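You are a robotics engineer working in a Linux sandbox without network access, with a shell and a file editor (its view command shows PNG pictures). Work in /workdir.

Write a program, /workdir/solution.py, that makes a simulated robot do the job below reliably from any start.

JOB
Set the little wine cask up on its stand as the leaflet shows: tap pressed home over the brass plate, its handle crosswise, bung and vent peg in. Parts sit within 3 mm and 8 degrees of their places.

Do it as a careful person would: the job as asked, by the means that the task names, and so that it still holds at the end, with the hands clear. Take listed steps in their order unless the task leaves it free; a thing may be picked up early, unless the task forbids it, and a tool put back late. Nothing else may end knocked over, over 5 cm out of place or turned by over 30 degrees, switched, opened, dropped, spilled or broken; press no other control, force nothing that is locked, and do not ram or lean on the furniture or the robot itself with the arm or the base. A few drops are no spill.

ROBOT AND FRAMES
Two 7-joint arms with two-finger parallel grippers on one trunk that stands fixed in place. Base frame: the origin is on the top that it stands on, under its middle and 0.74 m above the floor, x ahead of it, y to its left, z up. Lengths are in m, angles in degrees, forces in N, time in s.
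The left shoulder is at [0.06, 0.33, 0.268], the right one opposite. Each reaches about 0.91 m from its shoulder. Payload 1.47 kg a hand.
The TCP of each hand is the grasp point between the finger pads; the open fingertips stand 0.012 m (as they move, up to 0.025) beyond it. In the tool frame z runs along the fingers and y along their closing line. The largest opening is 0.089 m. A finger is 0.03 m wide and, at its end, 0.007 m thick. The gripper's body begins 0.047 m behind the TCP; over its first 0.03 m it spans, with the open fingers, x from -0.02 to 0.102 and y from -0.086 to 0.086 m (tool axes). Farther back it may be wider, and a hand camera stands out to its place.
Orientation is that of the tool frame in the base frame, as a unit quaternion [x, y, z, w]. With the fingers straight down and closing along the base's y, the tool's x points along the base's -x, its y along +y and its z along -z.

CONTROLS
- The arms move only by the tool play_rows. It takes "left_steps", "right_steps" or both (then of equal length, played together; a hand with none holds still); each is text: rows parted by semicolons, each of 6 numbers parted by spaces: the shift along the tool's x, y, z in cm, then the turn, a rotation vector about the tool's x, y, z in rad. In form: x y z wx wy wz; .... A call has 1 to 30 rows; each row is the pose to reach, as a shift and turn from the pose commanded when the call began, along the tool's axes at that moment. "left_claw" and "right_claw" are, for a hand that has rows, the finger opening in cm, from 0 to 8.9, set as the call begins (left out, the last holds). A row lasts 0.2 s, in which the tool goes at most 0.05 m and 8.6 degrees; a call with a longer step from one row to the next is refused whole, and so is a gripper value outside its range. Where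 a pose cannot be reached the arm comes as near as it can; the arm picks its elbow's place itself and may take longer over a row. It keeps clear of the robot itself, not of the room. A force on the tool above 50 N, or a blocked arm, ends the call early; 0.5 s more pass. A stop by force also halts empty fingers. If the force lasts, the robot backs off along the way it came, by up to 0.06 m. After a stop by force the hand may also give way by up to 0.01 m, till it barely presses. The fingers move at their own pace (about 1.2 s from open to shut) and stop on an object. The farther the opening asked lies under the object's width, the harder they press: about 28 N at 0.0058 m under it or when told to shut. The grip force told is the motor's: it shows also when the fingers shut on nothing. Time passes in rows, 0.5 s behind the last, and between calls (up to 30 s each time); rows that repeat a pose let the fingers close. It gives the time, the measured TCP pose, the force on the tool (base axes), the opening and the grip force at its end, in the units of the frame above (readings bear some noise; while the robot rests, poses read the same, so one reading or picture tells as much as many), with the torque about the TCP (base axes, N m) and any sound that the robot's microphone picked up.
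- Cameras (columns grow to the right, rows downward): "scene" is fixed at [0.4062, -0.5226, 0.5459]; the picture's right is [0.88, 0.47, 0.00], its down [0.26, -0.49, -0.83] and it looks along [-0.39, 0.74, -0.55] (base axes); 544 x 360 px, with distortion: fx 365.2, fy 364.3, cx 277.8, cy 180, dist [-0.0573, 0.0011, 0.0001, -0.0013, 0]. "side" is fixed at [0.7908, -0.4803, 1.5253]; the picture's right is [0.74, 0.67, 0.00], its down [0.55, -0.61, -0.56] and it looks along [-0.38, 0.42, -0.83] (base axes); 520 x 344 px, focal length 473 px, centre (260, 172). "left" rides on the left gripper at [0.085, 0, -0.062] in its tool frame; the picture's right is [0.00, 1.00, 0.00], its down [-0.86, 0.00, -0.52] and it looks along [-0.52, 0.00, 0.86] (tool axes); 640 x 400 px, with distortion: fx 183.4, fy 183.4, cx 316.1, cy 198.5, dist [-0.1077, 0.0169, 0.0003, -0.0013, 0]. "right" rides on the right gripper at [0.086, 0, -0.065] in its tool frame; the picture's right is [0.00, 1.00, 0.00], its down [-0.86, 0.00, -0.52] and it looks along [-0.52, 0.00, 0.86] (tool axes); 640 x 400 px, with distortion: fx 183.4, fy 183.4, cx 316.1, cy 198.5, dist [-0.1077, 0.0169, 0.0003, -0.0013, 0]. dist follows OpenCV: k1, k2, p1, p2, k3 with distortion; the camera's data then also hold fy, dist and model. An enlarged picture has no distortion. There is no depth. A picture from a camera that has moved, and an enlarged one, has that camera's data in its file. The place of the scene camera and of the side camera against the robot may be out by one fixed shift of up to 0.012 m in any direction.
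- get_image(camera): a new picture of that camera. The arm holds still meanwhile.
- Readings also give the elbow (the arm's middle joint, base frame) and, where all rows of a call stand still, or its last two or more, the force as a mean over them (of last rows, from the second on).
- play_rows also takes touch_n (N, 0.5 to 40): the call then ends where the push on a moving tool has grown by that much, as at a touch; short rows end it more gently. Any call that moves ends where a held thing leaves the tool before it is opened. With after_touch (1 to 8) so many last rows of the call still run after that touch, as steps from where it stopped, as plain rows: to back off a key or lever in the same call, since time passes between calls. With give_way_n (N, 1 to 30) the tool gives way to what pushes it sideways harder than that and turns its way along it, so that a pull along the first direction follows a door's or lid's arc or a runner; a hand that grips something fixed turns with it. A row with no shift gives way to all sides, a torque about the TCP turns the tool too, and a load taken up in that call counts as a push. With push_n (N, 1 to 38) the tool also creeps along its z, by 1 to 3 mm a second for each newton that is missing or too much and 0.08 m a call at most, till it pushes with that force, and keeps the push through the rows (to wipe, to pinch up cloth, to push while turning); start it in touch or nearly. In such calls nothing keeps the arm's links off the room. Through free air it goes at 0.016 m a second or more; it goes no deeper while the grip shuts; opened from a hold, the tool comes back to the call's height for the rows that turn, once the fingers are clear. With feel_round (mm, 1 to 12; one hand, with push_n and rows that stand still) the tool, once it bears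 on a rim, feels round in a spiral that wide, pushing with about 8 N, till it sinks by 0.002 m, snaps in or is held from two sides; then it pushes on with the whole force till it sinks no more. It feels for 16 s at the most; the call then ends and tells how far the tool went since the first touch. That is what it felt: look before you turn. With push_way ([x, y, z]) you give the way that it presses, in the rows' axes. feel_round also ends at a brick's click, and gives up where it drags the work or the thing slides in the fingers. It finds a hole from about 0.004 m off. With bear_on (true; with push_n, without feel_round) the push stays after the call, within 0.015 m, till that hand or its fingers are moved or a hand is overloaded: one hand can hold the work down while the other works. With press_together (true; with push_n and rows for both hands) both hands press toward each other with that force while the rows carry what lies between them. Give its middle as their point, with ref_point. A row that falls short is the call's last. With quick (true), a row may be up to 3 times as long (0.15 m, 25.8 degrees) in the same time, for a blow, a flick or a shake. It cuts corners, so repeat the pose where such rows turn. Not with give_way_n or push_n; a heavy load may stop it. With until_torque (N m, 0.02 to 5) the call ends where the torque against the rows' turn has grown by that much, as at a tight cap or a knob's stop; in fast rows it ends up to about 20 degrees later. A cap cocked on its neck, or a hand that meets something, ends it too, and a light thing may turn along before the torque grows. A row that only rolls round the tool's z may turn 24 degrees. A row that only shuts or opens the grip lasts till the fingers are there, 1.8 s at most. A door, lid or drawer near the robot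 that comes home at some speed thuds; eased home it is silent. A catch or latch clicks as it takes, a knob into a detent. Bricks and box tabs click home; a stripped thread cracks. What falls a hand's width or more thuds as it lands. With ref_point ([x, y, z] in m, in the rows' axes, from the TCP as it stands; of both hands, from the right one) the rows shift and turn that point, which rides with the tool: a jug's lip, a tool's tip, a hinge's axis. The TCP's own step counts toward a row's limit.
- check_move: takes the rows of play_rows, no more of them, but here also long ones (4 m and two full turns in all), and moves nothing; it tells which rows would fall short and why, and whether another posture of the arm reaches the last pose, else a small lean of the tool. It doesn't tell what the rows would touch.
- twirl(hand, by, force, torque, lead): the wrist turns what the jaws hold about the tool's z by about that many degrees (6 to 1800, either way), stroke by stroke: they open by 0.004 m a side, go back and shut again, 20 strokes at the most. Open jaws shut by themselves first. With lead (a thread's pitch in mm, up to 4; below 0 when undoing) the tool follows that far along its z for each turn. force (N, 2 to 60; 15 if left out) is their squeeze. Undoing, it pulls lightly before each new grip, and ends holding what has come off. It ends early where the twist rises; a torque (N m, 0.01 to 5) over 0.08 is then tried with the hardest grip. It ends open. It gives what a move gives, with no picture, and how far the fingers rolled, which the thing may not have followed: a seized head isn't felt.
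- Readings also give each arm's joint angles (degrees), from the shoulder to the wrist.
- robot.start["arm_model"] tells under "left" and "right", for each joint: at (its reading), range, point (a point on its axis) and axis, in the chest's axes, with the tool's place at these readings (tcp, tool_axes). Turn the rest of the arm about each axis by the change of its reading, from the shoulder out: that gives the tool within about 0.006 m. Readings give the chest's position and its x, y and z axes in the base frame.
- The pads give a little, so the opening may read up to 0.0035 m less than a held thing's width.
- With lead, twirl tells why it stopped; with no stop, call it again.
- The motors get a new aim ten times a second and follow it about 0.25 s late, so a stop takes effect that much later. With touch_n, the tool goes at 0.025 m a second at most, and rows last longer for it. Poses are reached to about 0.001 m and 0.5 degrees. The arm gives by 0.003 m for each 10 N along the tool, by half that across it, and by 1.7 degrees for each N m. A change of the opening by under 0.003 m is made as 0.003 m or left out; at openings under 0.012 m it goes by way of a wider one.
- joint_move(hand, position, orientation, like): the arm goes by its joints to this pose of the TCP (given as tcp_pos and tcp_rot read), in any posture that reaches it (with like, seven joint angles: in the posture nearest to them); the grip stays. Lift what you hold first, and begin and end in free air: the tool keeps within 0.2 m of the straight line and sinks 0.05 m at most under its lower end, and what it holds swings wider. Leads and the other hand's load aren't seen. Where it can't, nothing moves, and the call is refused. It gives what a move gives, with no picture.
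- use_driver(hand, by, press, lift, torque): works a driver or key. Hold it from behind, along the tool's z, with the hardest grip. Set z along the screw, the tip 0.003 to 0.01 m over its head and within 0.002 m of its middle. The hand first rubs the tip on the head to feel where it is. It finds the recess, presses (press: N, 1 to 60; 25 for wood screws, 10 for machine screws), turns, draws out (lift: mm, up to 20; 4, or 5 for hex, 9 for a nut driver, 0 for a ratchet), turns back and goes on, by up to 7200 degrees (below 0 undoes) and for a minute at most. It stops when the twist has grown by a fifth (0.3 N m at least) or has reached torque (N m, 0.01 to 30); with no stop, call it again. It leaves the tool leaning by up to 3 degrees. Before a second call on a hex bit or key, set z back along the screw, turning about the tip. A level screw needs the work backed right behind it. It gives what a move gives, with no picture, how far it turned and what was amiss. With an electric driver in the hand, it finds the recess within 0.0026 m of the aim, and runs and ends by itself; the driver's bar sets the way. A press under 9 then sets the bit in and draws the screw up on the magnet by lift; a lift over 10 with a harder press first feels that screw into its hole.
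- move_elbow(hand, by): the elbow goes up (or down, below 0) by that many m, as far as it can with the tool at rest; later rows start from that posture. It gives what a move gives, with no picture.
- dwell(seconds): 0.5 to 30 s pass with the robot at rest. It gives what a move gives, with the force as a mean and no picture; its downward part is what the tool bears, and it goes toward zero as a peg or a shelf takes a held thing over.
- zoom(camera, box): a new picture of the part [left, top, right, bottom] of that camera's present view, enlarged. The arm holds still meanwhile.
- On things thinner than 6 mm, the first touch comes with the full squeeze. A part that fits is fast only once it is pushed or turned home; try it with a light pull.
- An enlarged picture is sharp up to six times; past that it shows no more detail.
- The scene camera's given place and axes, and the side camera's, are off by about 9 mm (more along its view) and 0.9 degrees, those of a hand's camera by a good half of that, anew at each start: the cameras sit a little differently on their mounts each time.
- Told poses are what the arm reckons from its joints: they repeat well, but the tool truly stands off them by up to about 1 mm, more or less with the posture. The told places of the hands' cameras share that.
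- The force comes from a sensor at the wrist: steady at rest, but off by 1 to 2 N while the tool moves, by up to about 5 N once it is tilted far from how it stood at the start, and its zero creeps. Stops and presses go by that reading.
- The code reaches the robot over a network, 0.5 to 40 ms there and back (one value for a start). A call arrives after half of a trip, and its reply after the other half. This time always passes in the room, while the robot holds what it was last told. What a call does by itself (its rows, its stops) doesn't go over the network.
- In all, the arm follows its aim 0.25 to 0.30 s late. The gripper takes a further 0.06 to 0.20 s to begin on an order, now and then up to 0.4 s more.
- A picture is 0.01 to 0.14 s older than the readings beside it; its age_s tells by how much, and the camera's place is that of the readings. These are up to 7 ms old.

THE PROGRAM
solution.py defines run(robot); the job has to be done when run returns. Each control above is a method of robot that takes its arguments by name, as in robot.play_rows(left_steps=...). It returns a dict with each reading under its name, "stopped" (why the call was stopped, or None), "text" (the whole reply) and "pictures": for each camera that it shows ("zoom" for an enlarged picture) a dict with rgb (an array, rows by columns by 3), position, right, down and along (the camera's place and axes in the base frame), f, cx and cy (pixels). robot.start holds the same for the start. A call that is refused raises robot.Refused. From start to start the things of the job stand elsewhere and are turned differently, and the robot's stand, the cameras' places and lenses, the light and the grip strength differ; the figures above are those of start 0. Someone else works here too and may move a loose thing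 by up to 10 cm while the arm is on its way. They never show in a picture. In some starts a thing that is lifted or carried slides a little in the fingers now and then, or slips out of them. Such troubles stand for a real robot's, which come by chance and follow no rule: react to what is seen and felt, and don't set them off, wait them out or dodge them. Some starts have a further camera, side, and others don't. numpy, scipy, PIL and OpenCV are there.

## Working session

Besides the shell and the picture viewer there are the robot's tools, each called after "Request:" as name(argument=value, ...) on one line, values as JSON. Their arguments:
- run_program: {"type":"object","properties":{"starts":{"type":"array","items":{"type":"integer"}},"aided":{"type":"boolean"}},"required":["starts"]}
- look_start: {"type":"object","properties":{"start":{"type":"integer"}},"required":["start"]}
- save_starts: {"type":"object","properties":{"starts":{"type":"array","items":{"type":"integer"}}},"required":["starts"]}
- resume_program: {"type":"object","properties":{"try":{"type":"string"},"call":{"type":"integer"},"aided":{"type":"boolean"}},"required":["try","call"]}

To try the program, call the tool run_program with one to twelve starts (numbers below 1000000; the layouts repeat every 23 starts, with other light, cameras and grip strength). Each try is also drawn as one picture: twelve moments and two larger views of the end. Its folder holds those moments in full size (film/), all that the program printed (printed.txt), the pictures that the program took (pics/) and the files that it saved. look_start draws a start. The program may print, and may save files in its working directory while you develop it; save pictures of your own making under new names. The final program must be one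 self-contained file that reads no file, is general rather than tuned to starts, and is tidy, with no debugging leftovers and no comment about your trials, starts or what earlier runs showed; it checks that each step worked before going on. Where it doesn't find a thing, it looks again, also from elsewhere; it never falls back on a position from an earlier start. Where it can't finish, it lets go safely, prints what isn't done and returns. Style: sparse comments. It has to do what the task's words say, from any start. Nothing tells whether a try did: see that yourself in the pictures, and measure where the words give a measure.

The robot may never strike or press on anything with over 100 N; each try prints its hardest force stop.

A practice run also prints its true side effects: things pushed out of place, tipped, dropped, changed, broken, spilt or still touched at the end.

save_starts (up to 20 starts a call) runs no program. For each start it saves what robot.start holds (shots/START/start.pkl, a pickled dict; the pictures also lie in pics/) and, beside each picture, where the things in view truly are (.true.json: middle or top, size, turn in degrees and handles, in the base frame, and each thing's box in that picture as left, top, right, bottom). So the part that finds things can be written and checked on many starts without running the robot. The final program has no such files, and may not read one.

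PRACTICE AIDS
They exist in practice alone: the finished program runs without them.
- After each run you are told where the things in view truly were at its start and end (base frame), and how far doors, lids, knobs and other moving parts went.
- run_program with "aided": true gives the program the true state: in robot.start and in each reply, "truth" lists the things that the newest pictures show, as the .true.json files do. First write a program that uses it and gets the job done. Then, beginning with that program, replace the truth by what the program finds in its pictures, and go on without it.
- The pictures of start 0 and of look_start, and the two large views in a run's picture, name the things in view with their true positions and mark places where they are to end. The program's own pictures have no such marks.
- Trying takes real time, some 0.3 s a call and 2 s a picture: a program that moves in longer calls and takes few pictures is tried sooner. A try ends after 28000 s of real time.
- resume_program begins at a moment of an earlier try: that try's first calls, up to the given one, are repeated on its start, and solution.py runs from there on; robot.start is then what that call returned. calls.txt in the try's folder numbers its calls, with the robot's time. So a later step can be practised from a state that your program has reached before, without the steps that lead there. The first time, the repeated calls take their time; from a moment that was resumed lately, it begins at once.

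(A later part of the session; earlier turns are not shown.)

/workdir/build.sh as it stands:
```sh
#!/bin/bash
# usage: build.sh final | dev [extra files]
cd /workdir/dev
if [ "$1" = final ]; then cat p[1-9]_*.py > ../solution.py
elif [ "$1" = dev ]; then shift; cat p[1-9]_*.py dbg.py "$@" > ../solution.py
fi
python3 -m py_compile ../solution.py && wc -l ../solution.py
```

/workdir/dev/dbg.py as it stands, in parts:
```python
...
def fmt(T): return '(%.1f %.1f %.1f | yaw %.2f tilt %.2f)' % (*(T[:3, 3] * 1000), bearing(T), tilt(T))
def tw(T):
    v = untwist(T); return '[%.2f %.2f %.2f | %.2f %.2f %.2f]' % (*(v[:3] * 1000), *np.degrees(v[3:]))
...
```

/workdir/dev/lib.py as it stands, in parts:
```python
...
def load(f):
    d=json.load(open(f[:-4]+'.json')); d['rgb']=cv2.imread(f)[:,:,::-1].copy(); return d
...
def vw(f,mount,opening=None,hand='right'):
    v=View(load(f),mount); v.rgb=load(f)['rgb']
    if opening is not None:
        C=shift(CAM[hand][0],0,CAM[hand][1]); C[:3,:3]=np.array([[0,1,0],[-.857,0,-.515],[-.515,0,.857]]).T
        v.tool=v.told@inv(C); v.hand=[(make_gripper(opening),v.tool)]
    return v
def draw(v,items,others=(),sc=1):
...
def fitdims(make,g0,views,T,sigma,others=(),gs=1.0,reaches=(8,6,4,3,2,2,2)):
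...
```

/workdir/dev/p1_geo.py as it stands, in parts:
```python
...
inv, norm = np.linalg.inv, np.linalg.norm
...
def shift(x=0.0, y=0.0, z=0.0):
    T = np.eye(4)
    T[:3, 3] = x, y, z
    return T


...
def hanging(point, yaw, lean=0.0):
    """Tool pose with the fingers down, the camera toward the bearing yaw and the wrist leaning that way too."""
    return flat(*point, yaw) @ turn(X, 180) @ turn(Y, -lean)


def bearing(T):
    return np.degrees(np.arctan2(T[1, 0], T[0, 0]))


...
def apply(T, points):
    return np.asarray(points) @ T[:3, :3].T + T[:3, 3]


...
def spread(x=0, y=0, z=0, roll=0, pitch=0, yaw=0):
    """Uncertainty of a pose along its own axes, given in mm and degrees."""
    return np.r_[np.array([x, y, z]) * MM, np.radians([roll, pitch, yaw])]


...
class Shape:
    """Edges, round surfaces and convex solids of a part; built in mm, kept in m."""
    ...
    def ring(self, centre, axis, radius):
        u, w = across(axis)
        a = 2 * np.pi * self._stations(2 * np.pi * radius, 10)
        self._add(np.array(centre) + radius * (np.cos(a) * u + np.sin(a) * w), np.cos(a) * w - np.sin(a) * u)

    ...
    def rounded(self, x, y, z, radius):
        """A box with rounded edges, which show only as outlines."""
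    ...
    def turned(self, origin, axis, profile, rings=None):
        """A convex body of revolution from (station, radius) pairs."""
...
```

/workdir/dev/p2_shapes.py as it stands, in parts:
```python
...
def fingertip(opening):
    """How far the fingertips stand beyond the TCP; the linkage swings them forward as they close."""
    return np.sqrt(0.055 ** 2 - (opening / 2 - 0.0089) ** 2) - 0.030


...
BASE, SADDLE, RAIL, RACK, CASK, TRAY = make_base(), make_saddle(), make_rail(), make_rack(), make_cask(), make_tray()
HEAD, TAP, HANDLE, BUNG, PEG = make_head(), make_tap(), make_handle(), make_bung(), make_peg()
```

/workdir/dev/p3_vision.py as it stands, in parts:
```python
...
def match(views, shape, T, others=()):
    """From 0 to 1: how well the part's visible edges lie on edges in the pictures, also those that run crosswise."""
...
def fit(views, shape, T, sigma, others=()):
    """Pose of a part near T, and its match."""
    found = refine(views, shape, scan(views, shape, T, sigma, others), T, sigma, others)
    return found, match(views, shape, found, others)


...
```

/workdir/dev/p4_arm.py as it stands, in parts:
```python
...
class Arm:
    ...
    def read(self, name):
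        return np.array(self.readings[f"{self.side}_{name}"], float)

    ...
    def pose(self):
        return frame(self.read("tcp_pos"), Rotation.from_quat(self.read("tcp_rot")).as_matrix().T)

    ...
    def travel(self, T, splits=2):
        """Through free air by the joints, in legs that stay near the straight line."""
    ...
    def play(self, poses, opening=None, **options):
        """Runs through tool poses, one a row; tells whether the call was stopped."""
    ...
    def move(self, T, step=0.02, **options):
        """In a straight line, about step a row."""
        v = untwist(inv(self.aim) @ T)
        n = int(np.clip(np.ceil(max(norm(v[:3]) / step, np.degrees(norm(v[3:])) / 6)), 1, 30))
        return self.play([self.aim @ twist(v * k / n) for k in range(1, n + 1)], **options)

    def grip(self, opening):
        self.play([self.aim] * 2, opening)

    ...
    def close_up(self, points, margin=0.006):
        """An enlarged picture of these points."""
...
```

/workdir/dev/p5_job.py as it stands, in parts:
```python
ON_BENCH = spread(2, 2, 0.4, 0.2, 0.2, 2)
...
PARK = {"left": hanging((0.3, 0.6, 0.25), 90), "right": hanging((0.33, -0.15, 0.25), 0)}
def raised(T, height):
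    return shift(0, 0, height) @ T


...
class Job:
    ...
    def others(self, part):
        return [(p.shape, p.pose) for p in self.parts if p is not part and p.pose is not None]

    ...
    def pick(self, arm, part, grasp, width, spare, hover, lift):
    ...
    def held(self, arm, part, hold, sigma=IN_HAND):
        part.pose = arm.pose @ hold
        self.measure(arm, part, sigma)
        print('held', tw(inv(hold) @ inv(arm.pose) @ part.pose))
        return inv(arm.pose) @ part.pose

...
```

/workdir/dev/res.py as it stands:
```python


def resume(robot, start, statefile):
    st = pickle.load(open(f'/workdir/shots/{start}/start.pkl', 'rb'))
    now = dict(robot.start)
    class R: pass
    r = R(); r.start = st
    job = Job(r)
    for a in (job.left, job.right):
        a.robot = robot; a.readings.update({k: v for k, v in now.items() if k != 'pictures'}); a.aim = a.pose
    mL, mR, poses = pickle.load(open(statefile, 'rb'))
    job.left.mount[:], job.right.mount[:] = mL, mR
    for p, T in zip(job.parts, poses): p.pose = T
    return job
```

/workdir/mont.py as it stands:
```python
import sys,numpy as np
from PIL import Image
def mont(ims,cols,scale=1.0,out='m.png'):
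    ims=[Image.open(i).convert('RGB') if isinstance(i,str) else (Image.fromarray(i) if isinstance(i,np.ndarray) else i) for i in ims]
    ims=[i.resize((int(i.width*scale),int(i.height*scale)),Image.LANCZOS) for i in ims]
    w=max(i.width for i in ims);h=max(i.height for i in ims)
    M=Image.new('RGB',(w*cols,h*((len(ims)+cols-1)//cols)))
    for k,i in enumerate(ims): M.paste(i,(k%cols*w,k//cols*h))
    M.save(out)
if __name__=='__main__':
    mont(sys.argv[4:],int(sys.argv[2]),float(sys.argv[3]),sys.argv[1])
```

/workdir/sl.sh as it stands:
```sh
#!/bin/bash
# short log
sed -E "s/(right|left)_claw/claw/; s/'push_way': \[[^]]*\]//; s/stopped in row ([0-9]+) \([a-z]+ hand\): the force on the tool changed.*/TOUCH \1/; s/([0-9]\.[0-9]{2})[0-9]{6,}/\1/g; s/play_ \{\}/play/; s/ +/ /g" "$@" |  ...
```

View /workdir/m.png

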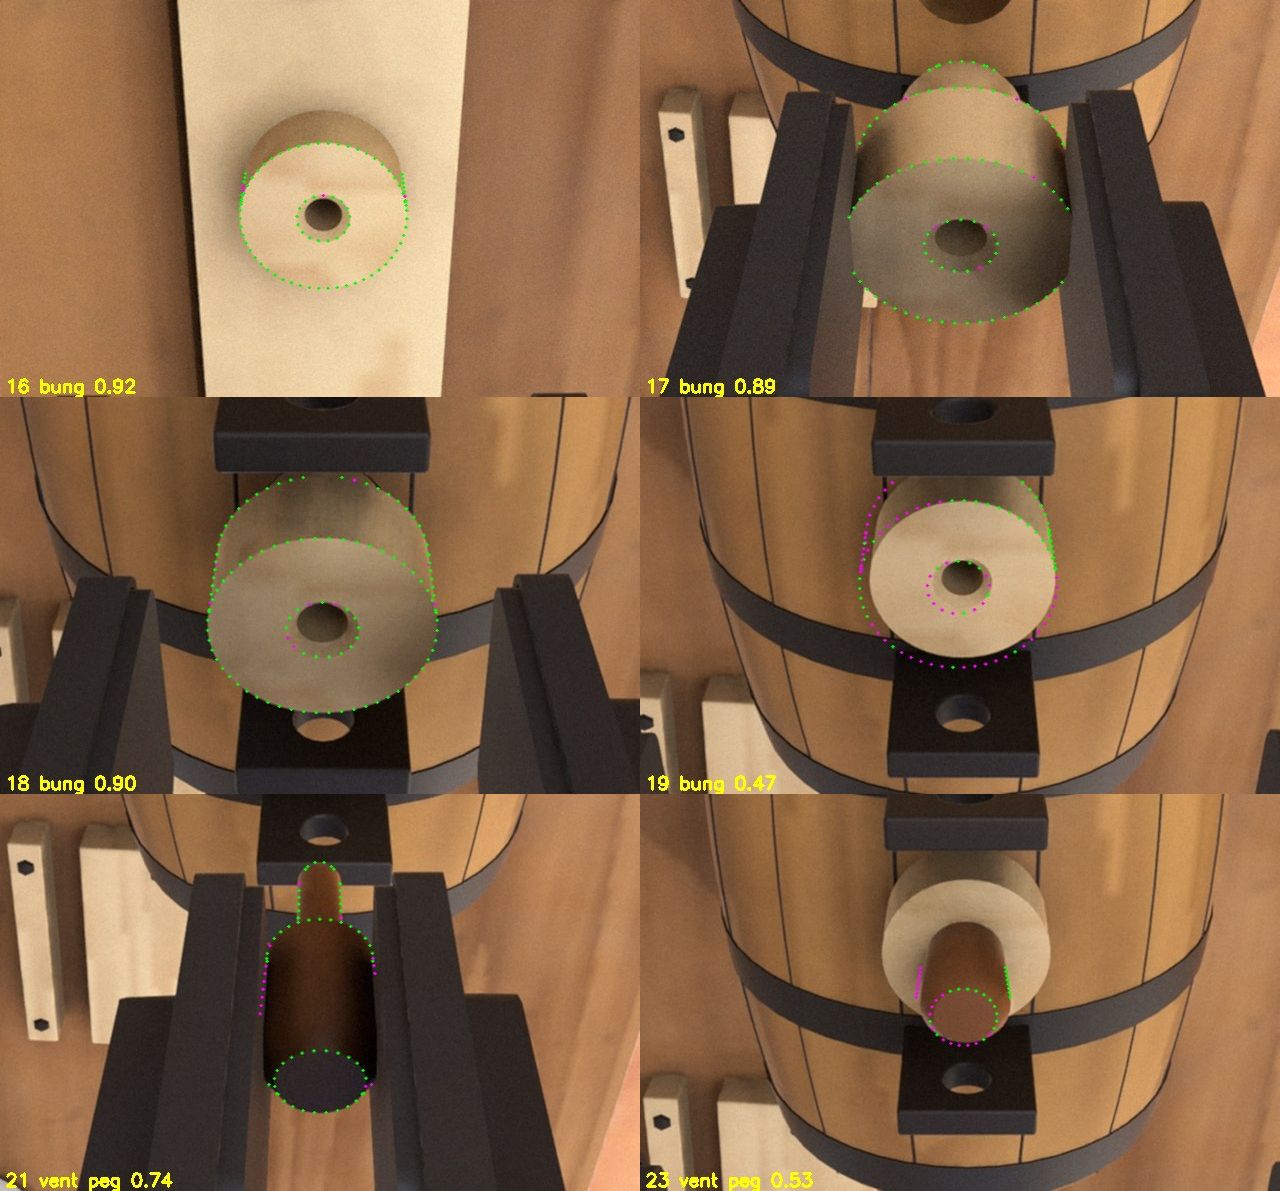

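```bash
cd /workdir
cat > dev/e6.py <<'E'


def run(robot):
    job = resume(robot, 6, '/workdir/runs/016_start6/state44.pkl')
    arm, tap, handle, cask = job.left, job.tap, job.handle, job.cask
    job.right.travel(PARK['right'])
    arm.grip(0.08)
    views = []
    y0 = bearing(cask.pose)
    p = tap.pose[:3, 3]
    for yaw, z, back in ((0, 0.09, 0), (-50, 0.09, 0), (-90, 0.10, 0), (-90, 0.10, -0.05), (0, 0.08, 0.04)):
        arm.travel(hanging(p + (0, 0, z), y0 + yaw) @ shift(back, 0, 0))
        views.append(arm.close_up(apply(tap.pose, TAP.corners), 0.012))
    T, m = fit(views, TAP, tap.pose, spread(2, 2, 2, 2, 2, 2), job.others(tap))
    print('tap', fmt(T), m)
    tap.pose = T
    arm.travel(raised(arm.aim, 0.03))
    views = []
    p = handle.pose[:3, 3]
    for yaw, z, back in ((90, 0.08, 0), (45, 0.07, 0), (0, 0.07, 0), (0, 0.06, 0.03), (90, 0.06, 0.03), (90, 0.09, -0.05)):
        arm.travel(hanging(p + (0, 0, z), yaw) @ shift(back, 0, 0))
        views.append(arm.close_up(apply(handle.pose, HANDLE.corners), 0.008))
    T, m = fit(views, HANDLE, handle.pose, ON_BENCH, job.others(handle))
    print('handle', fmt(T), m)
    grasp = hanging((0, 0, 0.006 + fingertip(0.03)), 0)
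    arm.travel(raised(handle.pose @ grasp, 0.05))
    hold = job.pick(arm, handle, grasp, 0.03, 0.012, 0.05, 0.15)
    seat = tap.pose @ shift(0, 0, 0.012)
    arm.travel(raised(seat @ inv(hold), 0.03))
    job.held(arm, handle, hold, spread(1, .3, 2, .3, 1.5, 1))
    goal = seat @ inv(hold)
    arm.move(raised(goal, 0.019))
    arm.close_up(apply(tap.pose, TAP.corners), 0.012)
    for k in range(22):
        arm.play([raised(arm.aim, -0.001)] * 2)
        print('  down', tw(inv(seat) @ arm.pose @ hold), arm.read('ft_force'), arm.readings.pop('heard', None))
        if arm.read('ft_force')[2] > 4:
            break
    arm.close_up(apply(tap.pose, TAP.corners), 0.012)
    arm.grip(0.04)
    arm.close_up(apply(tap.pose, TAP.corners), 0.012)
    arm.move(raised(arm.aim, 0.05))
    arm.close_up(apply(tap.pose, TAP.corners), 0.012)
    pickle.dump((job.left.mount, job.right.mount, [p.pose for p in job.parts]), open('state.pkl', 'wb'))
E
./build.sh dev e6.py
```

```text
1030 ../solution.py
```

Request:
resume_program(try="016_start6", call=151)

```text
start 6: the program crashed; ended at 218 s after 0 calls; force stops 0; side effects: none; picture: runs/017_start6/film.png
truly, at the start (base frame, m): cask stand base middle [0.22, 0.105, 0.01], turned 94.0 degrees; cask saddle middle [0.21, -0.12, 0.034], turned 90.0 degrees; cask saddle middle [0.14, -0.12, 0.034], turned 90.0 degrees; notched rail middle [0.297, -0.148, 0.01], turned 115.0 degrees; little wine cask middle [0.06, 0.15, 0.07], turned -180.0 degrees; tap handle middle [0.225, 0.42, 0.02], turned -180.0 degrees; wooden bung middle [0.225, 0.475, 0.018], turned 90.0 degrees; vent peg middle [0.225, 0.525, 0.019], turned 90.0 degrees; brass tap middle [0.225, 0.345, 0.022], turned -180.0 degrees
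truly, at the end (base frame, m): cask stand base middle [0.22, 0.105, 0.01], turned 94.0 degrees; cask saddle middle [0.219, 0.12, 0.039], turned -176.0 degrees; cask saddle middle [0.224, 0.04, 0.039], turned -176.0 degrees; notched rail middle [0.222, 0.08, 0.037], turned 94.0 degrees; little wine cask middle [0.222, 0.079, 0.115], turned -176.0 degrees; tap handle middle [0.225, 0.42, 0.02], turned -180.0 degrees; wooden bung middle [0.225, 0.475, 0.018], turned 90.0 degrees; vent peg middle [0.225, 0.525, 0.019], turned 90.0 degrees; brass tap middle [0.216, 0.155, 0.074], turned -176.0 degrees; leaflet middle [-0.171, 0.084, 0.133], turned 86.0 degrees
Traceback (most recent call last):
  File "solution.py", line 990, in run
    job = resume(robot, 6, '/workdir/runs/016_start6/state44.pkl')
          ^^^^^^
NameError: name 'resume' is not defined
```

```bash
cd /workdir; ./build.sh dev res.py e6.py
```

```text
1046 ../solution.py
```

Request:
resume_program(try="016_start6", call=151)

```text
start 6: the program ran to its end; ended at 290 s after 65 calls; force stops 0; side effects: none; picture: runs/018_start6/film.png
truly, at the start (base frame, m): cask stand base middle [0.22, 0.105, 0.01], turned 94.0 degrees; cask saddle middle [0.21, -0.12, 0.034], turned 90.0 degrees; cask saddle middle [0.14, -0.12, 0.034], turned 90.0 degrees; notched rail middle [0.297, -0.148, 0.01], turned 115.0 degrees; little wine cask middle [0.06, 0.15, 0.07], turned -180.0 degrees; tap handle middle [0.225, 0.42, 0.02], turned -180.0 degrees; wooden bung middle [0.225, 0.475, 0.018], turned 90.0 degrees; vent peg middle [0.225, 0.525, 0.019], turned 90.0 degrees; brass tap middle [0.225, 0.345, 0.022], turned -180.0 degrees
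truly, at the end (base frame, m): cask stand base middle [0.22, 0.105, 0.01], turned 94.0 degrees; cask saddle middle [0.219, 0.12, 0.039], turned -176.0 degrees; cask saddle middle [0.224, 0.04, 0.039], turned -176.0 degrees; notched rail middle [0.221, 0.08, 0.037], turned 93.0 degrees; little wine cask middle [0.222, 0.075, 0.116], turned -177.0 degrees; tap handle middle [0.217, 0.171, 0.096], turned -162.0 degrees; wooden bung middle [0.225, 0.475, 0.018], turned 90.0 degrees; vent peg middle [0.225, 0.525, 0.019], turned 90.0 degrees; brass tap middle [0.217, 0.15, 0.073], turned -177.0 degrees; leaflet middle [-0.171, 0.084, 0.133], turned 86.0 degrees
tap (215.6 174.2 83.4 | yaw 94.27 tilt 2.66) 0.7038847870631757
handle (224.7 419.6 17.3 | yaw 89.81 tilt 0.08) 0.5123944398311545
held [0.00 -0.00 -0.00 | 0.00 -0.00 0.00]
  down [-0.24 0.71 17.77 | 0.02 -0.10 -0.07] [0.1 0.1 0.1] None
  down [-0.03 0.57 16.98 | 0.02 -0.10 -0.07] [0.3 0.3 0.7] None
  down [-0.10 0.63 15.87 | 0.02 -0.10 -0.07] [ 0.3 -0.2 -0.2] None
  down [0.08 0.62 14.68 | 0.10 -0.19 -0.14] [ 0.1 -0.2 -0.2] None
  down [-0.00 0.48 13.58 | 0.10 -0.19 -0.14] [-0.1 -0.2 -0.2] None
  down [-0.10 0.49 13.68 | 0.10 -0.19 -0.14] [ 0.   0.  -0.1] None
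  down [-0.06 0.43 11.98 | 0.10 -0.19 -0.14] [-0.4 -0.3 -0.2] None
  down [-0.35 0.76 10.96 | 0.02 -0.10 -0.07] [0.  0.5 0. ] None
  down [-0.50 0.92 9.54 | 0.02 -0.10 -0.07] [ 0.   0.  -0.3] None
  down [-0.24 0.81 8.56 | 0.09 -0.18 -0.06] [-0.2 -0.3 -0.5] None
  down [-0.12 0.66 7.46 | 0.09 -0.18 -0.06] [-0.3 -0.4 -0.7] None
  down [-0.23 0.57 7.56 | 0.09 -0.18 -0.06] [-0.3 -0.3 -0.7] None
  down [-0.29 0.74 6.55 | 0.09 -0.18 -0.06] [-0.2 -0.3 -0.7] None
  down [-0.06 0.67 5.26 | 0.09 -0.18 -0.06] [-0.2 -0.1 -0.5] None
  down [-0.23 0.74 4.15 | 0.09 -0.18 -0.06] [-0.3  0.  -0.3] None
  down [-0.37 0.59 3.66 | 0.02 -0.10 -0.14] [-0.1 -0.2  1.5] None
  down [0.09 0.47 2.87 | 0.10 -0.19 -0.14] [-0.2  0.2  2.4] None
  down [-0.55 0.77 1.64 | 0.10 -0.02 -0.07] [ 0.  -0.1  2. ] None
  down [-0.43 0.72 0.45 | 0.09 -0.18 -0.06] [-0.3  0.6  2.6] None
  down [-0.61 0.71 0.04 | 0.10 -0.02 -0.07] [-0.3  0.4  2.4] None
  down [-0.71 0.27 -1.14 | 0.10 -0.02 -0.07] [-0.2  0.1  2.6] None
  down [-0.73 0.18 -2.24 | 0.19 0.05 -0.15] [-0.5  0.7  4.1] None
```

```bash
cd /workdir; R=runs/018_start6; ./sl.sh $R/log.txt | head -42; ./sl.sh $R/log.txt | tail -5; ls $R/pics/*.png; python3 mont.py m.png 3 0.75 $(ls $R/pics/*.png | head -18)
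```

```text
 #1 t=220.8 r joint {} (330.2 -150.1 250.8 | yaw -0.11 tilt 179.64) F [-0.6 0. 0.4] M [ 0.01 -0.09 0. ] op 63.7/0N [ 18. -30. 13. 140. 7. 70. 27.]
 #2 t=222.3 l play_ {'claw': 8.0} (215.4 214.8 152.9 | yaw 84.06 tilt 169.93) F [-0.2 -0.2 -0.2] M [ 0.02 -0.03 0. ] op 79.5/0N 
 #3 t=223.4 l joint {} (215.8 175.7 174.9 | yaw 93.89 tilt 179.64) F [ 0.1 0. -0.1] M [-0.01 0.02 -0.01] op 79.5/0N [ 93. -21. -38. 143. 164. -55. -20.]
 #5 t=225.1 l joint {} (215.6 176.4 174.9 | yaw 43.94 tilt 179.74) F [ 0. -0.2 0.3] M [0.03 0.01 0. ] op 79.5/0N [ 96. -22. -41. 143. 163. -56. -68.]
 #7 t=226.7 l joint {} (215.9 176.2 184.9 | yaw 3.90 tilt 179.89) F [-0.2 0.3 0.4] M [-0.05 -0.01 0. ] op 79.5/0N [ 97. -23. -40. 142. 163. -58. -108.]
 #9 t=227.8 l joint {} (165.8 173.3 184.7 | yaw 4.01 tilt 179.84) F [-0.2 -0.2 -0.2] M [ 0.03 -0.02 0. ] op 79.5/0N [102. -28. -32. 147. 163. -59. -94.]
 #11 t=230.1 l joint {} (213.4 216.4 164.9 | yaw 94.13 tilt 179.89) F [ 0. -0.2 0.1] M [0.02 0. 0. ] op 79.5/0N [ 86. -27. -36. 149. 161. -55. -22.]
 fit001 tap views [4, 6, 8, 10, 12] (215.6 174.2 83.4 | yaw 94.27 tilt 2.66) m 0.70 moved [-2.13 0.45 -1.49 | 0.92 1.48 0.84]
 #13 t=231.6 l joint {} (213.4 216.6 194.7 | yaw 93.89 tilt 179.84) F [-0.1 0. -0.2] M [ 0. -0.01 -0.01] op 79.5/0N [ 85. -30. -34. 146. 162. -61. -22.]
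 #14 t=233.6 l joint {} (224.5 420.5 97.9 | yaw 90.16 tilt 179.84) F [ 0.2 -0.1 0.1] M [ 0. 0.02 -0.01] op 79.5/0N [ 34. -22. -50. 156. 154. -42. -84.]
 #16 t=235.2 l joint {} (224.3 419.9 88.6 | yaw 44.67 tilt 179.89) F [-0.2 -0.3 0.1] M [ 0.04 -0.02 0. ] op 79.5/0N [ 36. -21. -53. 156. 154. -40. -130.]
 #18 t=236.6 l joint {} (224.2 420.3 87.8 | yaw -0.11 tilt 179.66) F [0. 0. 0.] M [-0.01 0.01 0. ] op 79.5/0N [ 49. -31. -60. 158. 141. -45. -157.]
 #20 t=243.7 l joint {} (254.5 420.4 78.3 | yaw -0.11 tilt 179.84) F [-0.1 -0.3 0.1] M [0.04 0. 0. ] op 79.5/0N [ 32. -7. -54. 150. 171. -35. 167.]
 #22 t=249.6 l joint {} (224.7 450.3 78.7 | yaw 89.84 tilt 179.74) F [ 0. -0.4 -0.1] M [0.05 0.01 0. ] op 79.5/0N [ 37. -16. -63. 153. 156. -37. -96.]
 #24 t=250.9 l joint {} (224.1 370.5 108.2 | yaw 90.16 tilt 179.84) F [-0.3 0. -0.1] M [-0.01 -0.04 0. ] op 79.5/0N [ 43. -27. -42. 158. 155. -45. -68.]
 fit002 handle views [15, 17, 19, 21, 23, 25] (224.7 419.6 17.3 | yaw 89.81 tilt 0.08) m 0.51 moved [-0.59 -0.27 -0.91 | 0.03 0.01 -0.39]
 #26 t=252.7 l joint {} (224.6 421.0 99.1 | yaw 90.16 tilt 179.74) F [ 0. -0.3 -0.1] M [ 0.04 -0.01 0. ] op 79.5/0N [ 34. -22. -50. 155. 155. -42. -85.]
 #27 t=253.4 l joint {} (224.2 420.6 98.9 | yaw 90.16 tilt 179.74) F [-0.1 -0.3 -0.2] M [ 0.03 -0.01 0. ] op 79.5/0N [ 34. -22. -50. 155. 155. -42. -84.]
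 #28 t=255.0 l play_ {'claw': 4.19} (224.2 420.6 98.9 | yaw 90.16 tilt 179.74) F [-0.1 -0.3 -0.1] M [ 0.04 -0.01 0. ] op 41.6/0N 
 fit003 handle views [29] (224.7 420.1 18.1 | yaw 90.25 tilt 0.04) m 0.49 moved [-0.14 -0.29 -0.15 | -0.01 0.00 0.06]
 #30 t=256.1 l play (224.3 420.3 74.6 | yaw 90.16 tilt 179.74) F [-0.2 0. 0.2] M [ 0. -0.03 0. ] op 41.6/0N 
 #31 t=257.8 l play_ {'touch_n': 5} (224.7 420.5 49.0 | yaw 90.16 tilt 179.89) F [ 0.4 -0.4 0. ] M [0.06 0.06 0. ] op 41.6/0N 
 #32 t=259.3 l play_ {'claw': 0} (224.6 420.4 49.0 | yaw 90.16 tilt 179.74) F [ 0.3 -0.4 0.2] M [0.06 0.07 0. ] op 30.0/28N 
 #33 t=261.6 l play (224.3 420.7 74.2 | yaw 90.16 tilt 179.89) F [ 0. -0.6 -0.4] M [ 0.09 0.01 -0.01] op 30.0/28N 
 #34 t=263.6 l play (224.0 420.2 199.7 | yaw 90.16 tilt 179.89) F [-0.2 -0.3 -0.6] M [ 0.05 -0.03 -0.01] op 30.0/28N 
 #35 t=265.6 l joint {} (217.3 175.6 156.0 | yaw 94.17 tilt 177.03) F [-0.3 -0.4 -0.1] M [ 0.06 -0.03 -0.01] op 30.0/28N [ 98. -20. -46. 143. 166. -52. -24.]
 fit004 handle views [36] (215.9 176.1 122.7 | yaw 94.35 tilt 2.70) m 0.49 moved [1.56 -0.19 -2.52 | -0.00 -0.14 0.16]
 #37 t=266.5 l play (217.0 175.9 145.3 | yaw 94.17 tilt 177.05) F [-0.3 -0.1 -0.1] M [ 0.01 -0.04 0. ] op 30.0/28N 
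 #39 t=267.4 l play (217.3 175.7 143.9 | yaw 94.16 tilt 177.17) F [0.1 0.1 0.1] M [ 0. -0.06 0. ] op 30.0/28N 
 #40 t=268.4 l play (217.4 175.9 143.1 | yaw 94.16 tilt 177.17) F [0.3 0.3 0.7] M [ 0.01 -0.08 0. ] op 30.0/28N 
 #41 t=269.3 l play (217.3 175.8 142.0 | yaw 94.16 tilt 177.17) F [ 0.3 -0.2 -0.2] M [ 0.04 -0.01 0. ] op 30.0/28N 
 #42 t=270.2 l play (217.3 175.9 140.8 | yaw 94.08 tilt 177.13) F [ 0.1 -0.2 -0.2] M [0.02 0. 0. ] op 30.0/28N 
 #43 t=271.2 l play (217.4 175.8 139.7 | yaw 94.08 tilt 177.13) F [-0.1 -0.2 -0.2] M [ 0.02 -0.02 0. ] op 30.0/28N 
 #44 t=272.1 l play (217.4 175.7 139.8 | yaw 94.08 tilt 177.13) F [ 0. 0. -0.1] M [0. 0. 0.] op 30.0/28N 
 #45 t=273.1 l play (217.4 175.7 138.1 | yaw 94.08 tilt 177.13) F [-0.4 -0.3 -0.2] M [ 0.05 -0.05 0. ] op 30.0/28N 
 #46 t=274.0 l play (217.0 175.4 137.1 | yaw 94.16 tilt 177.17) F [0. 0.5 0. ] M [ 0.05 -0.07 0. ] op 30.0/28N 
 #47 t=274.9 l play (216.8 175.2 135.7 | yaw 94.16 tilt 177.17) F [ 0. 0. -0.3] M [ 0.03 -0.05 0. ] op 30.0/28N 
 #48 t=275.9 l play (216.9 175.4 134.7 | yaw 94.16 tilt 177.14) F [-0.2 -0.3 -0.5] M [ 0.04 -0.03 0. ] op 30.0/28N 
 #49 t=276.8 l play (217.0 175.5 133.6 | yaw 94.16 tilt 177.14) F [-0.3 -0.4 -0.7] M [ 0.07 -0.04 0. ] op 30.0/28N 
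 #50 t=277.7 l play (217.1 175.4 133.7 | yaw 94.16 tilt 177.14) F [-0.3 -0.3 -0.7] M [ 0.04 -0.04 0. ] op 30.0/29N 
 #51 t=278.7 l play (216.9 175.3 132.7 | yaw 94.16 tilt 177.14) F [-0.2 -0.3 -0.7] M [ 0.04 -0.03 0. ] op 30.0/28N 
 #52 t=279.6 l play (216.9 175.5 131.4 | yaw 94.16 tilt 177.14) F [-0.2 -0.1 -0.5] M [ 0.02 -0.03 0. ] op 30.0/28N 
 #58 t=285.2 l play (216.7 174.9 126.2 | yaw 94.17 tilt 177.05) F [-0.3 0.4 2.4] M [-0.01 -0.03 0. ] op 30.0/28N 
 #59 t=286.1 l play (217.1 174.8 125.0 | yaw 94.17 tilt 177.05) F [-0.2 0.1 2.6] M [ 0.02 -0.05 0. ] op 30.0/28N 
 #60 t=287.1 l play (217.2 174.8 123.9 | yaw 94.09 tilt 176.94) F [-0.5 0.7 4.1] M [-0.05 -0.01 -0.01] op 30.0/28N 
 #62 t=288.9 l play_ {'claw': 4.0} (217.2 174.7 124.2 | yaw 94.09 tilt 177.05) F [ 0.1 -0.1 0.2] M [ 0.02 0.01 -0.01] op 39.9/0N 
 #64 t=290.0 l play (216.7 175.0 172.9 | yaw 94.16 tilt 177.17) F [-0.1 0.1 -0.4] M [-0.02 -0.02 0. ] op 39.9/0N 
runs/018_start6/pics/183_zoom.png
runs/018_start6/pics/187_zoom.png
runs/018_start6/pics/189_zoom.png
runs/018_start6/pics/191_zoom.png
runs/018_start6/pics/193_zoom.png
runs/018_start6/pics/196_zoom.png
runs/018_start6/pics/199_zoom.png
runs/018_start6/pics/201_zoom.png
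runs/018_start6/pics/203_zoom.png
runs/018_start6/pics/206_zoom.png
runs/018_start6/pics/208_zoom.png
runs/018_start6/pics/210_zoom.png
runs/018_start6/pics/214_zoom.png
runs/018_start6/pics/222_zoom.png
runs/018_start6/pics/224_zoom.png
runs/018_start6/pics/249_zoom.png
runs/018_start6/pics/251_zoom.png
runs/018_start6/pics/253_zoom.png
```

View /workdir/m.png

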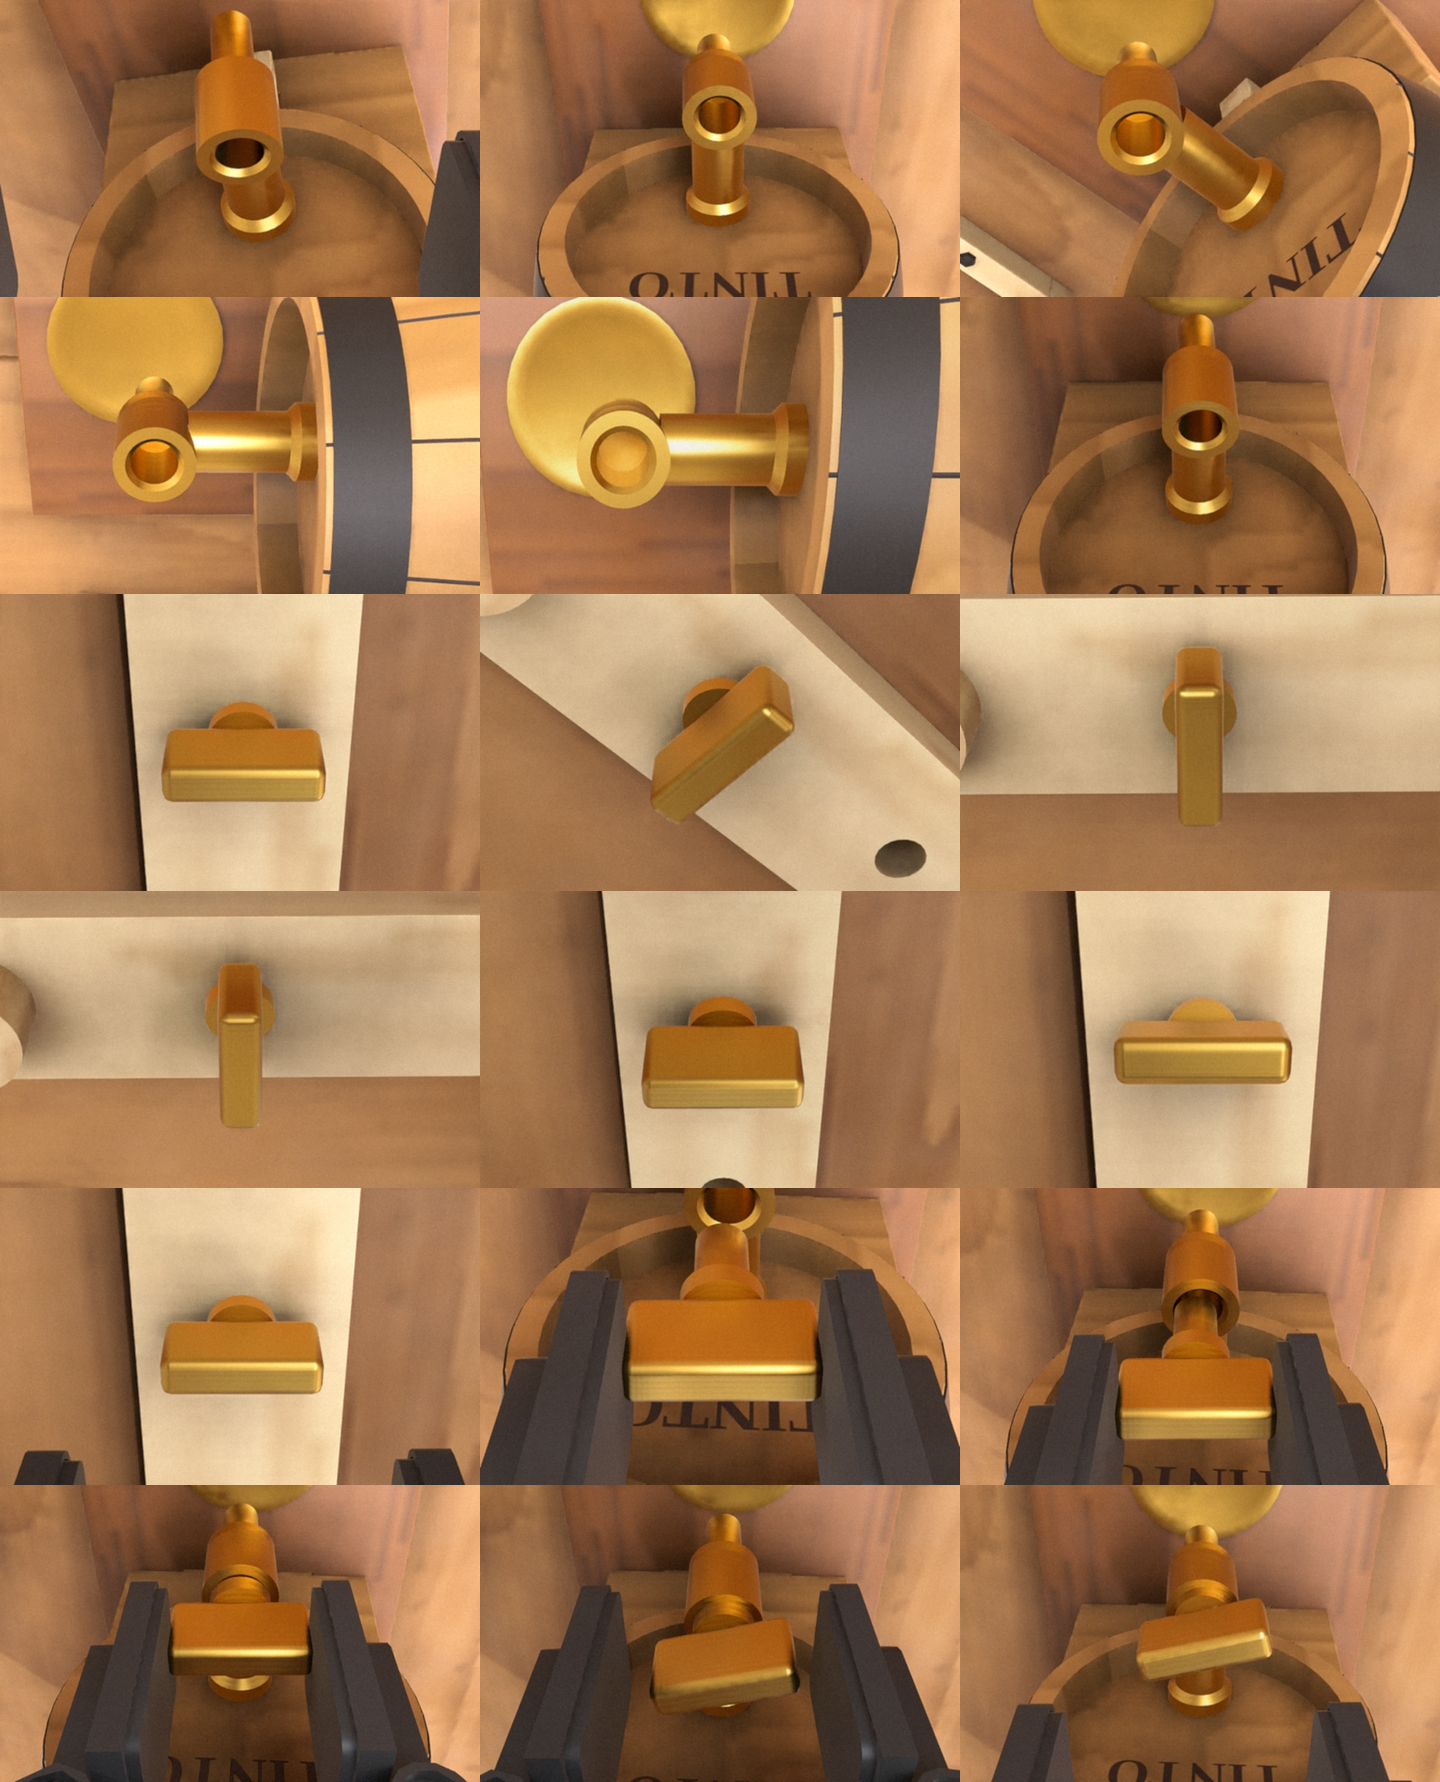

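```bash
cd /workdir
cat > dev/g7.py <<'E'
exec(open('/workdir/dev/lib.py').read())
import pickle
mL,mR,poses=pickle.load(open('/workdir/runs/018_start6/state.pkl','rb'))
P='/workdir/runs/018_start6/pics/%d_zoom.png'
tray=(TRAY,poses[6])
def mk_tap(g):
    s = Shape("tap", 1.5)
    s.turned((0, 0, 0), Z, [(g[0]-g[12], g[11]), (g[0], 9), (12, 9)],rings=[1,2])
    s.ring((0, 0, 12), Z, g[1])
    s.ring((0, 0, 12 - g[2]), Z, g[3])
    s.turned((0, 0, 0), Z, [(g[4], g[5]), (g[0]-g[12], g[5])], rings=[0])
    s.turned((0, 0, 0), -X, [(7, g[6]), (g[7], g[6])], rings=[1])
    s.turned((0, 0, 0), -X, [(g[7], g[6]), (g[8], g[9]), (g[10], g[9])], rings=[1,2])
    return s
vs=[vw(P%k,mL,0.08,'left') for k in (183,187,189,191,193,196)]
g,T=fitdims(mk_tap,(-11,6.15,1.3,4.9,-30,4.5,7,30,32,9,36,4.5,3),vs[1:],poses[7],spread(2,2,2,2,2,2),[(CASK,poses[5]@shift(-.02,0,0))],gs=.7)
print(g,fmt(T),T[:3,0],T[:3,2],[round(match([v],mk_tap(g),T),2) for v in vs])
ims=[draw(v,[(mk_tap(g),T)]) for v in vs]
def mk_h(g):
    s = Shape("handle", 1.5)
    s.rounded((-g[0], g[0]), (-g[1], g[1]), (g[2], g[3]), g[5])
    s.turned((0, 0, 0), Z, [(0, g[4]), (g[6], g[4])])
    return s
vs=[vw(P%k,mL,0.08,'left') for k in (199,201,203,206,208,210)]
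g,T=fitdims(mk_h,(4,15,5,20,7,1.5,5),vs,poses[8],spread(2,2,.2,.1,.1,2),[],gs=.7)
print(g,fmt(T),[round(match([v],mk_h(g),T),2) for v in vs])
ims+=[draw(v,[(mk_h(g),T)]) for v in vs]
mont(ims,3,0.75,'/workdir/m.png')
E
python3 dev/g7.py
```

```text
[ -9.1607   6.3568   1.3      4.9    -28.8274   5.0144   7.0348  29.8851  31.9293   9.0415  35.8934   4.5      3.    ] (215.6 174.5 83.4 | yaw 94.02 tilt 2.02) [-0.0701  0.9975 -0.0049] [0.0345 0.0073 0.9994] [np.float64(0.86), np.float64(0.5), np.float64(0.63), np.float64(0.82), np.float64(0.87), np.float64(0.88)]Traceback (most recent call last):
  File "/workdir/dev/g7.py", line 25, in <module>
    g,T=fitdims(mk_h,(4,15,5,20,7,1.5,5),vs,poses[8],spread(2,2,.2,.1,.1,2),[],gs=.7)
        ~~~~~~~^^^^^^^^^^^^^^^^^^^^^^^^^^^^^^^^^^^^^^^^^^^^^^^^^^^^^^^^^^^^^^^^^^^^^^
  File "<string>", line 40, in fitdims
    return _nx.concatenate(arrs, 0, dtype=dtype, casting=casting)
           ~~~~~~~~~~~~~~~^^^^^^^^^^^^^^^^^^^^^^^^^^^^^^^^^^^^^^^
ValueError: need at least one array to concatenate
```

View /workdir/m.png

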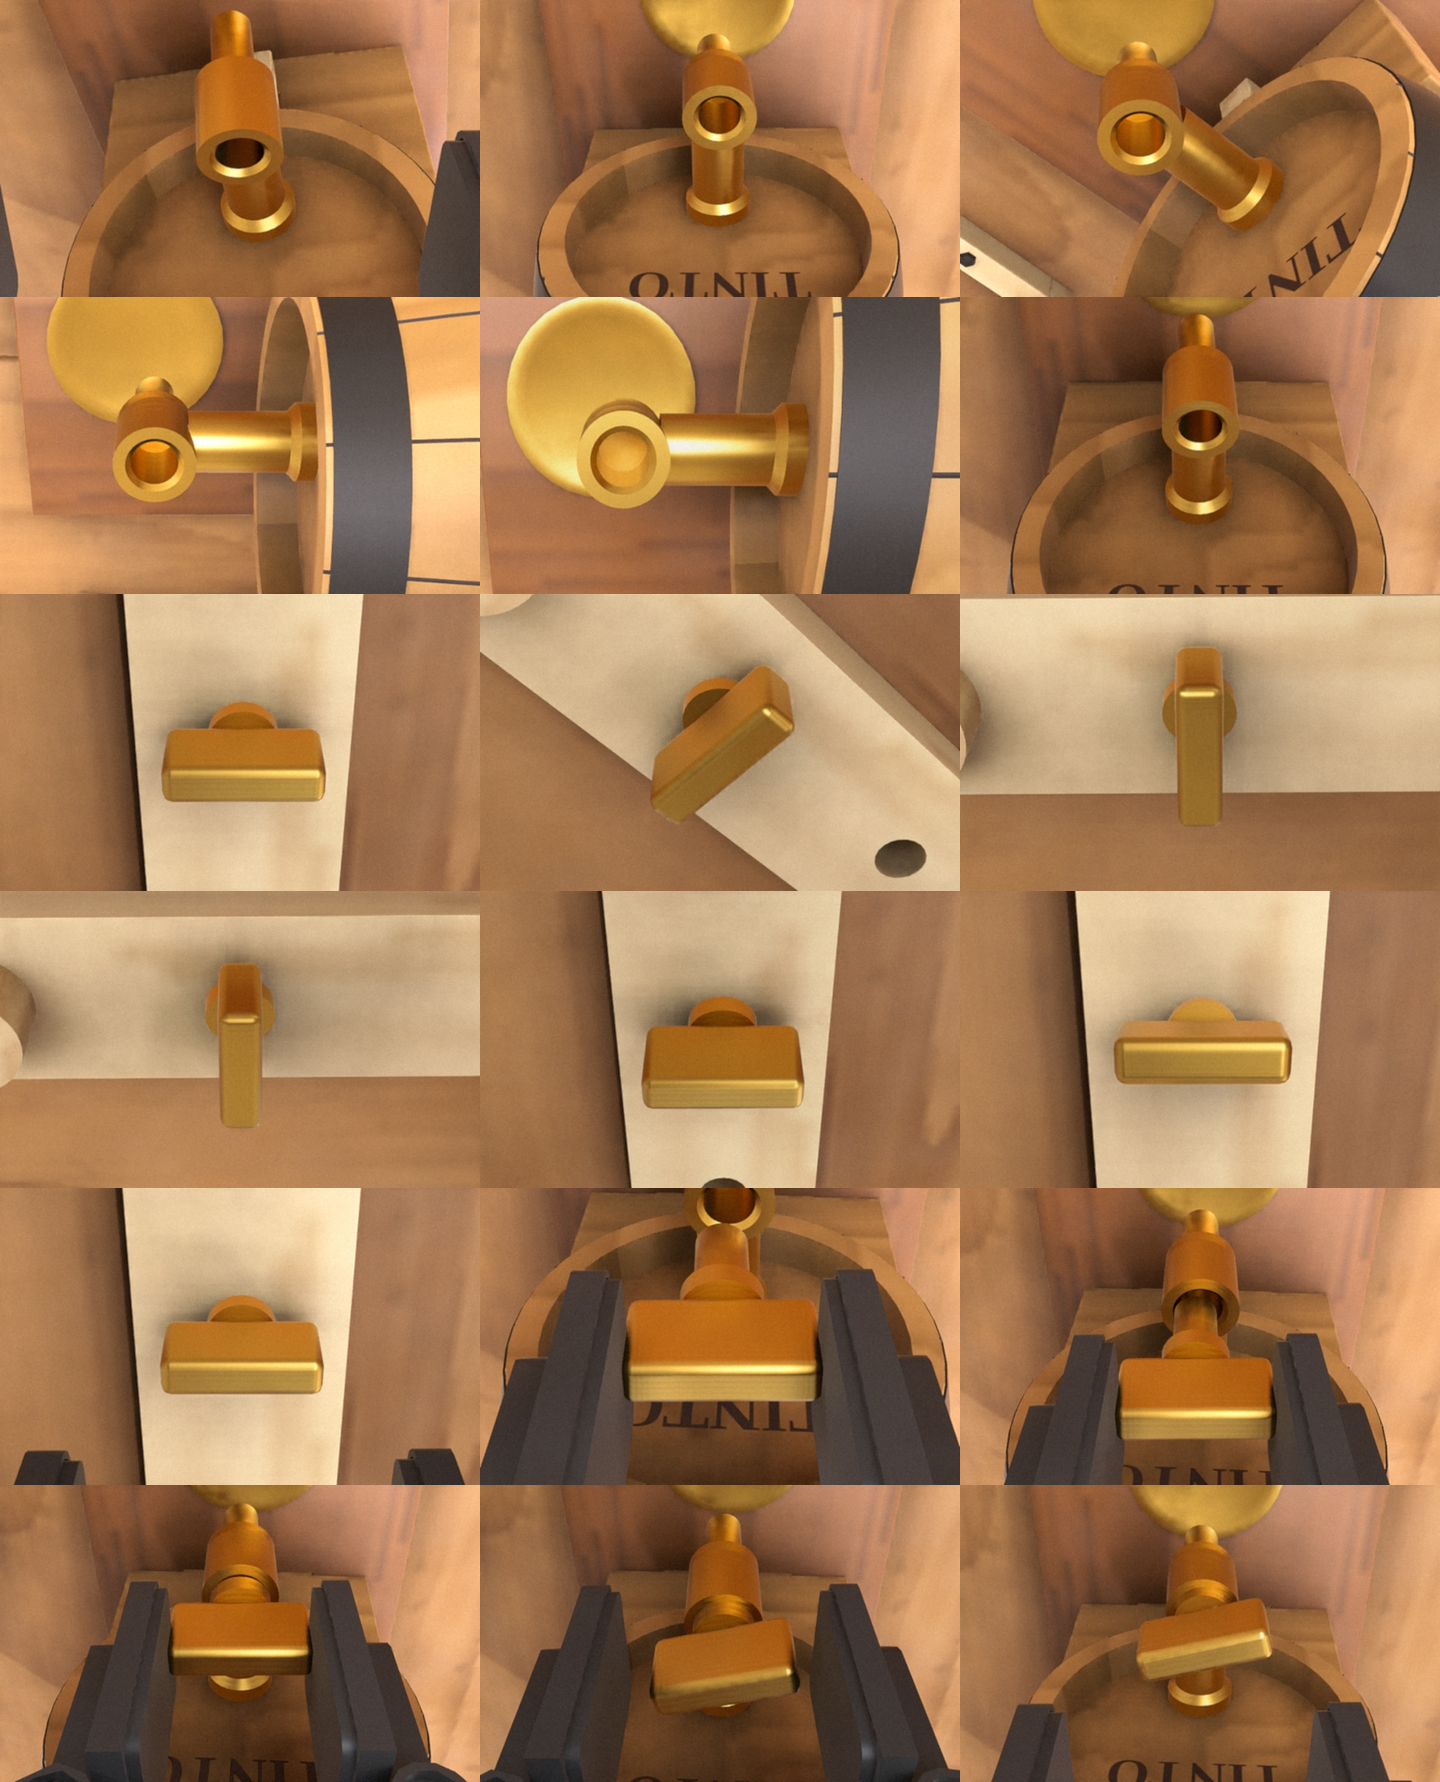

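```bash
cd /workdir; sed -i 's/vs,poses\[8\],spread(2,2,.2/vs,poses[6]@shift(-.025,0,.018),spread(2,2,.2/' dev/g7.py; python3 dev/g7.py
```

```text
[ -9.1607   6.3568   1.3      4.9    -28.8274   5.0144   7.0348  29.8851  31.9293   9.0415  35.8934   4.5      3.    ] (215.6 174.5 83.4 | yaw 94.02 tilt 2.02) [-0.0701  0.9975 -0.0049] [0.0345 0.0073 0.9994] [np.float64(0.86), np.float64(0.5), np.float64(0.63), np.float64(0.82), np.float64(0.87), np.float64(0.88)]
[ 4.0296 14.8587  4.2355 19.8578  6.9966  1.7882  4.0461] (224.7 419.8 18.2 | yaw 90.44 tilt 0.03) [np.float64(0.46), np.float64(0.84), np.float64(0.8), np.float64(0.35), np.float64(0.86), np.float64(0.5)]
```

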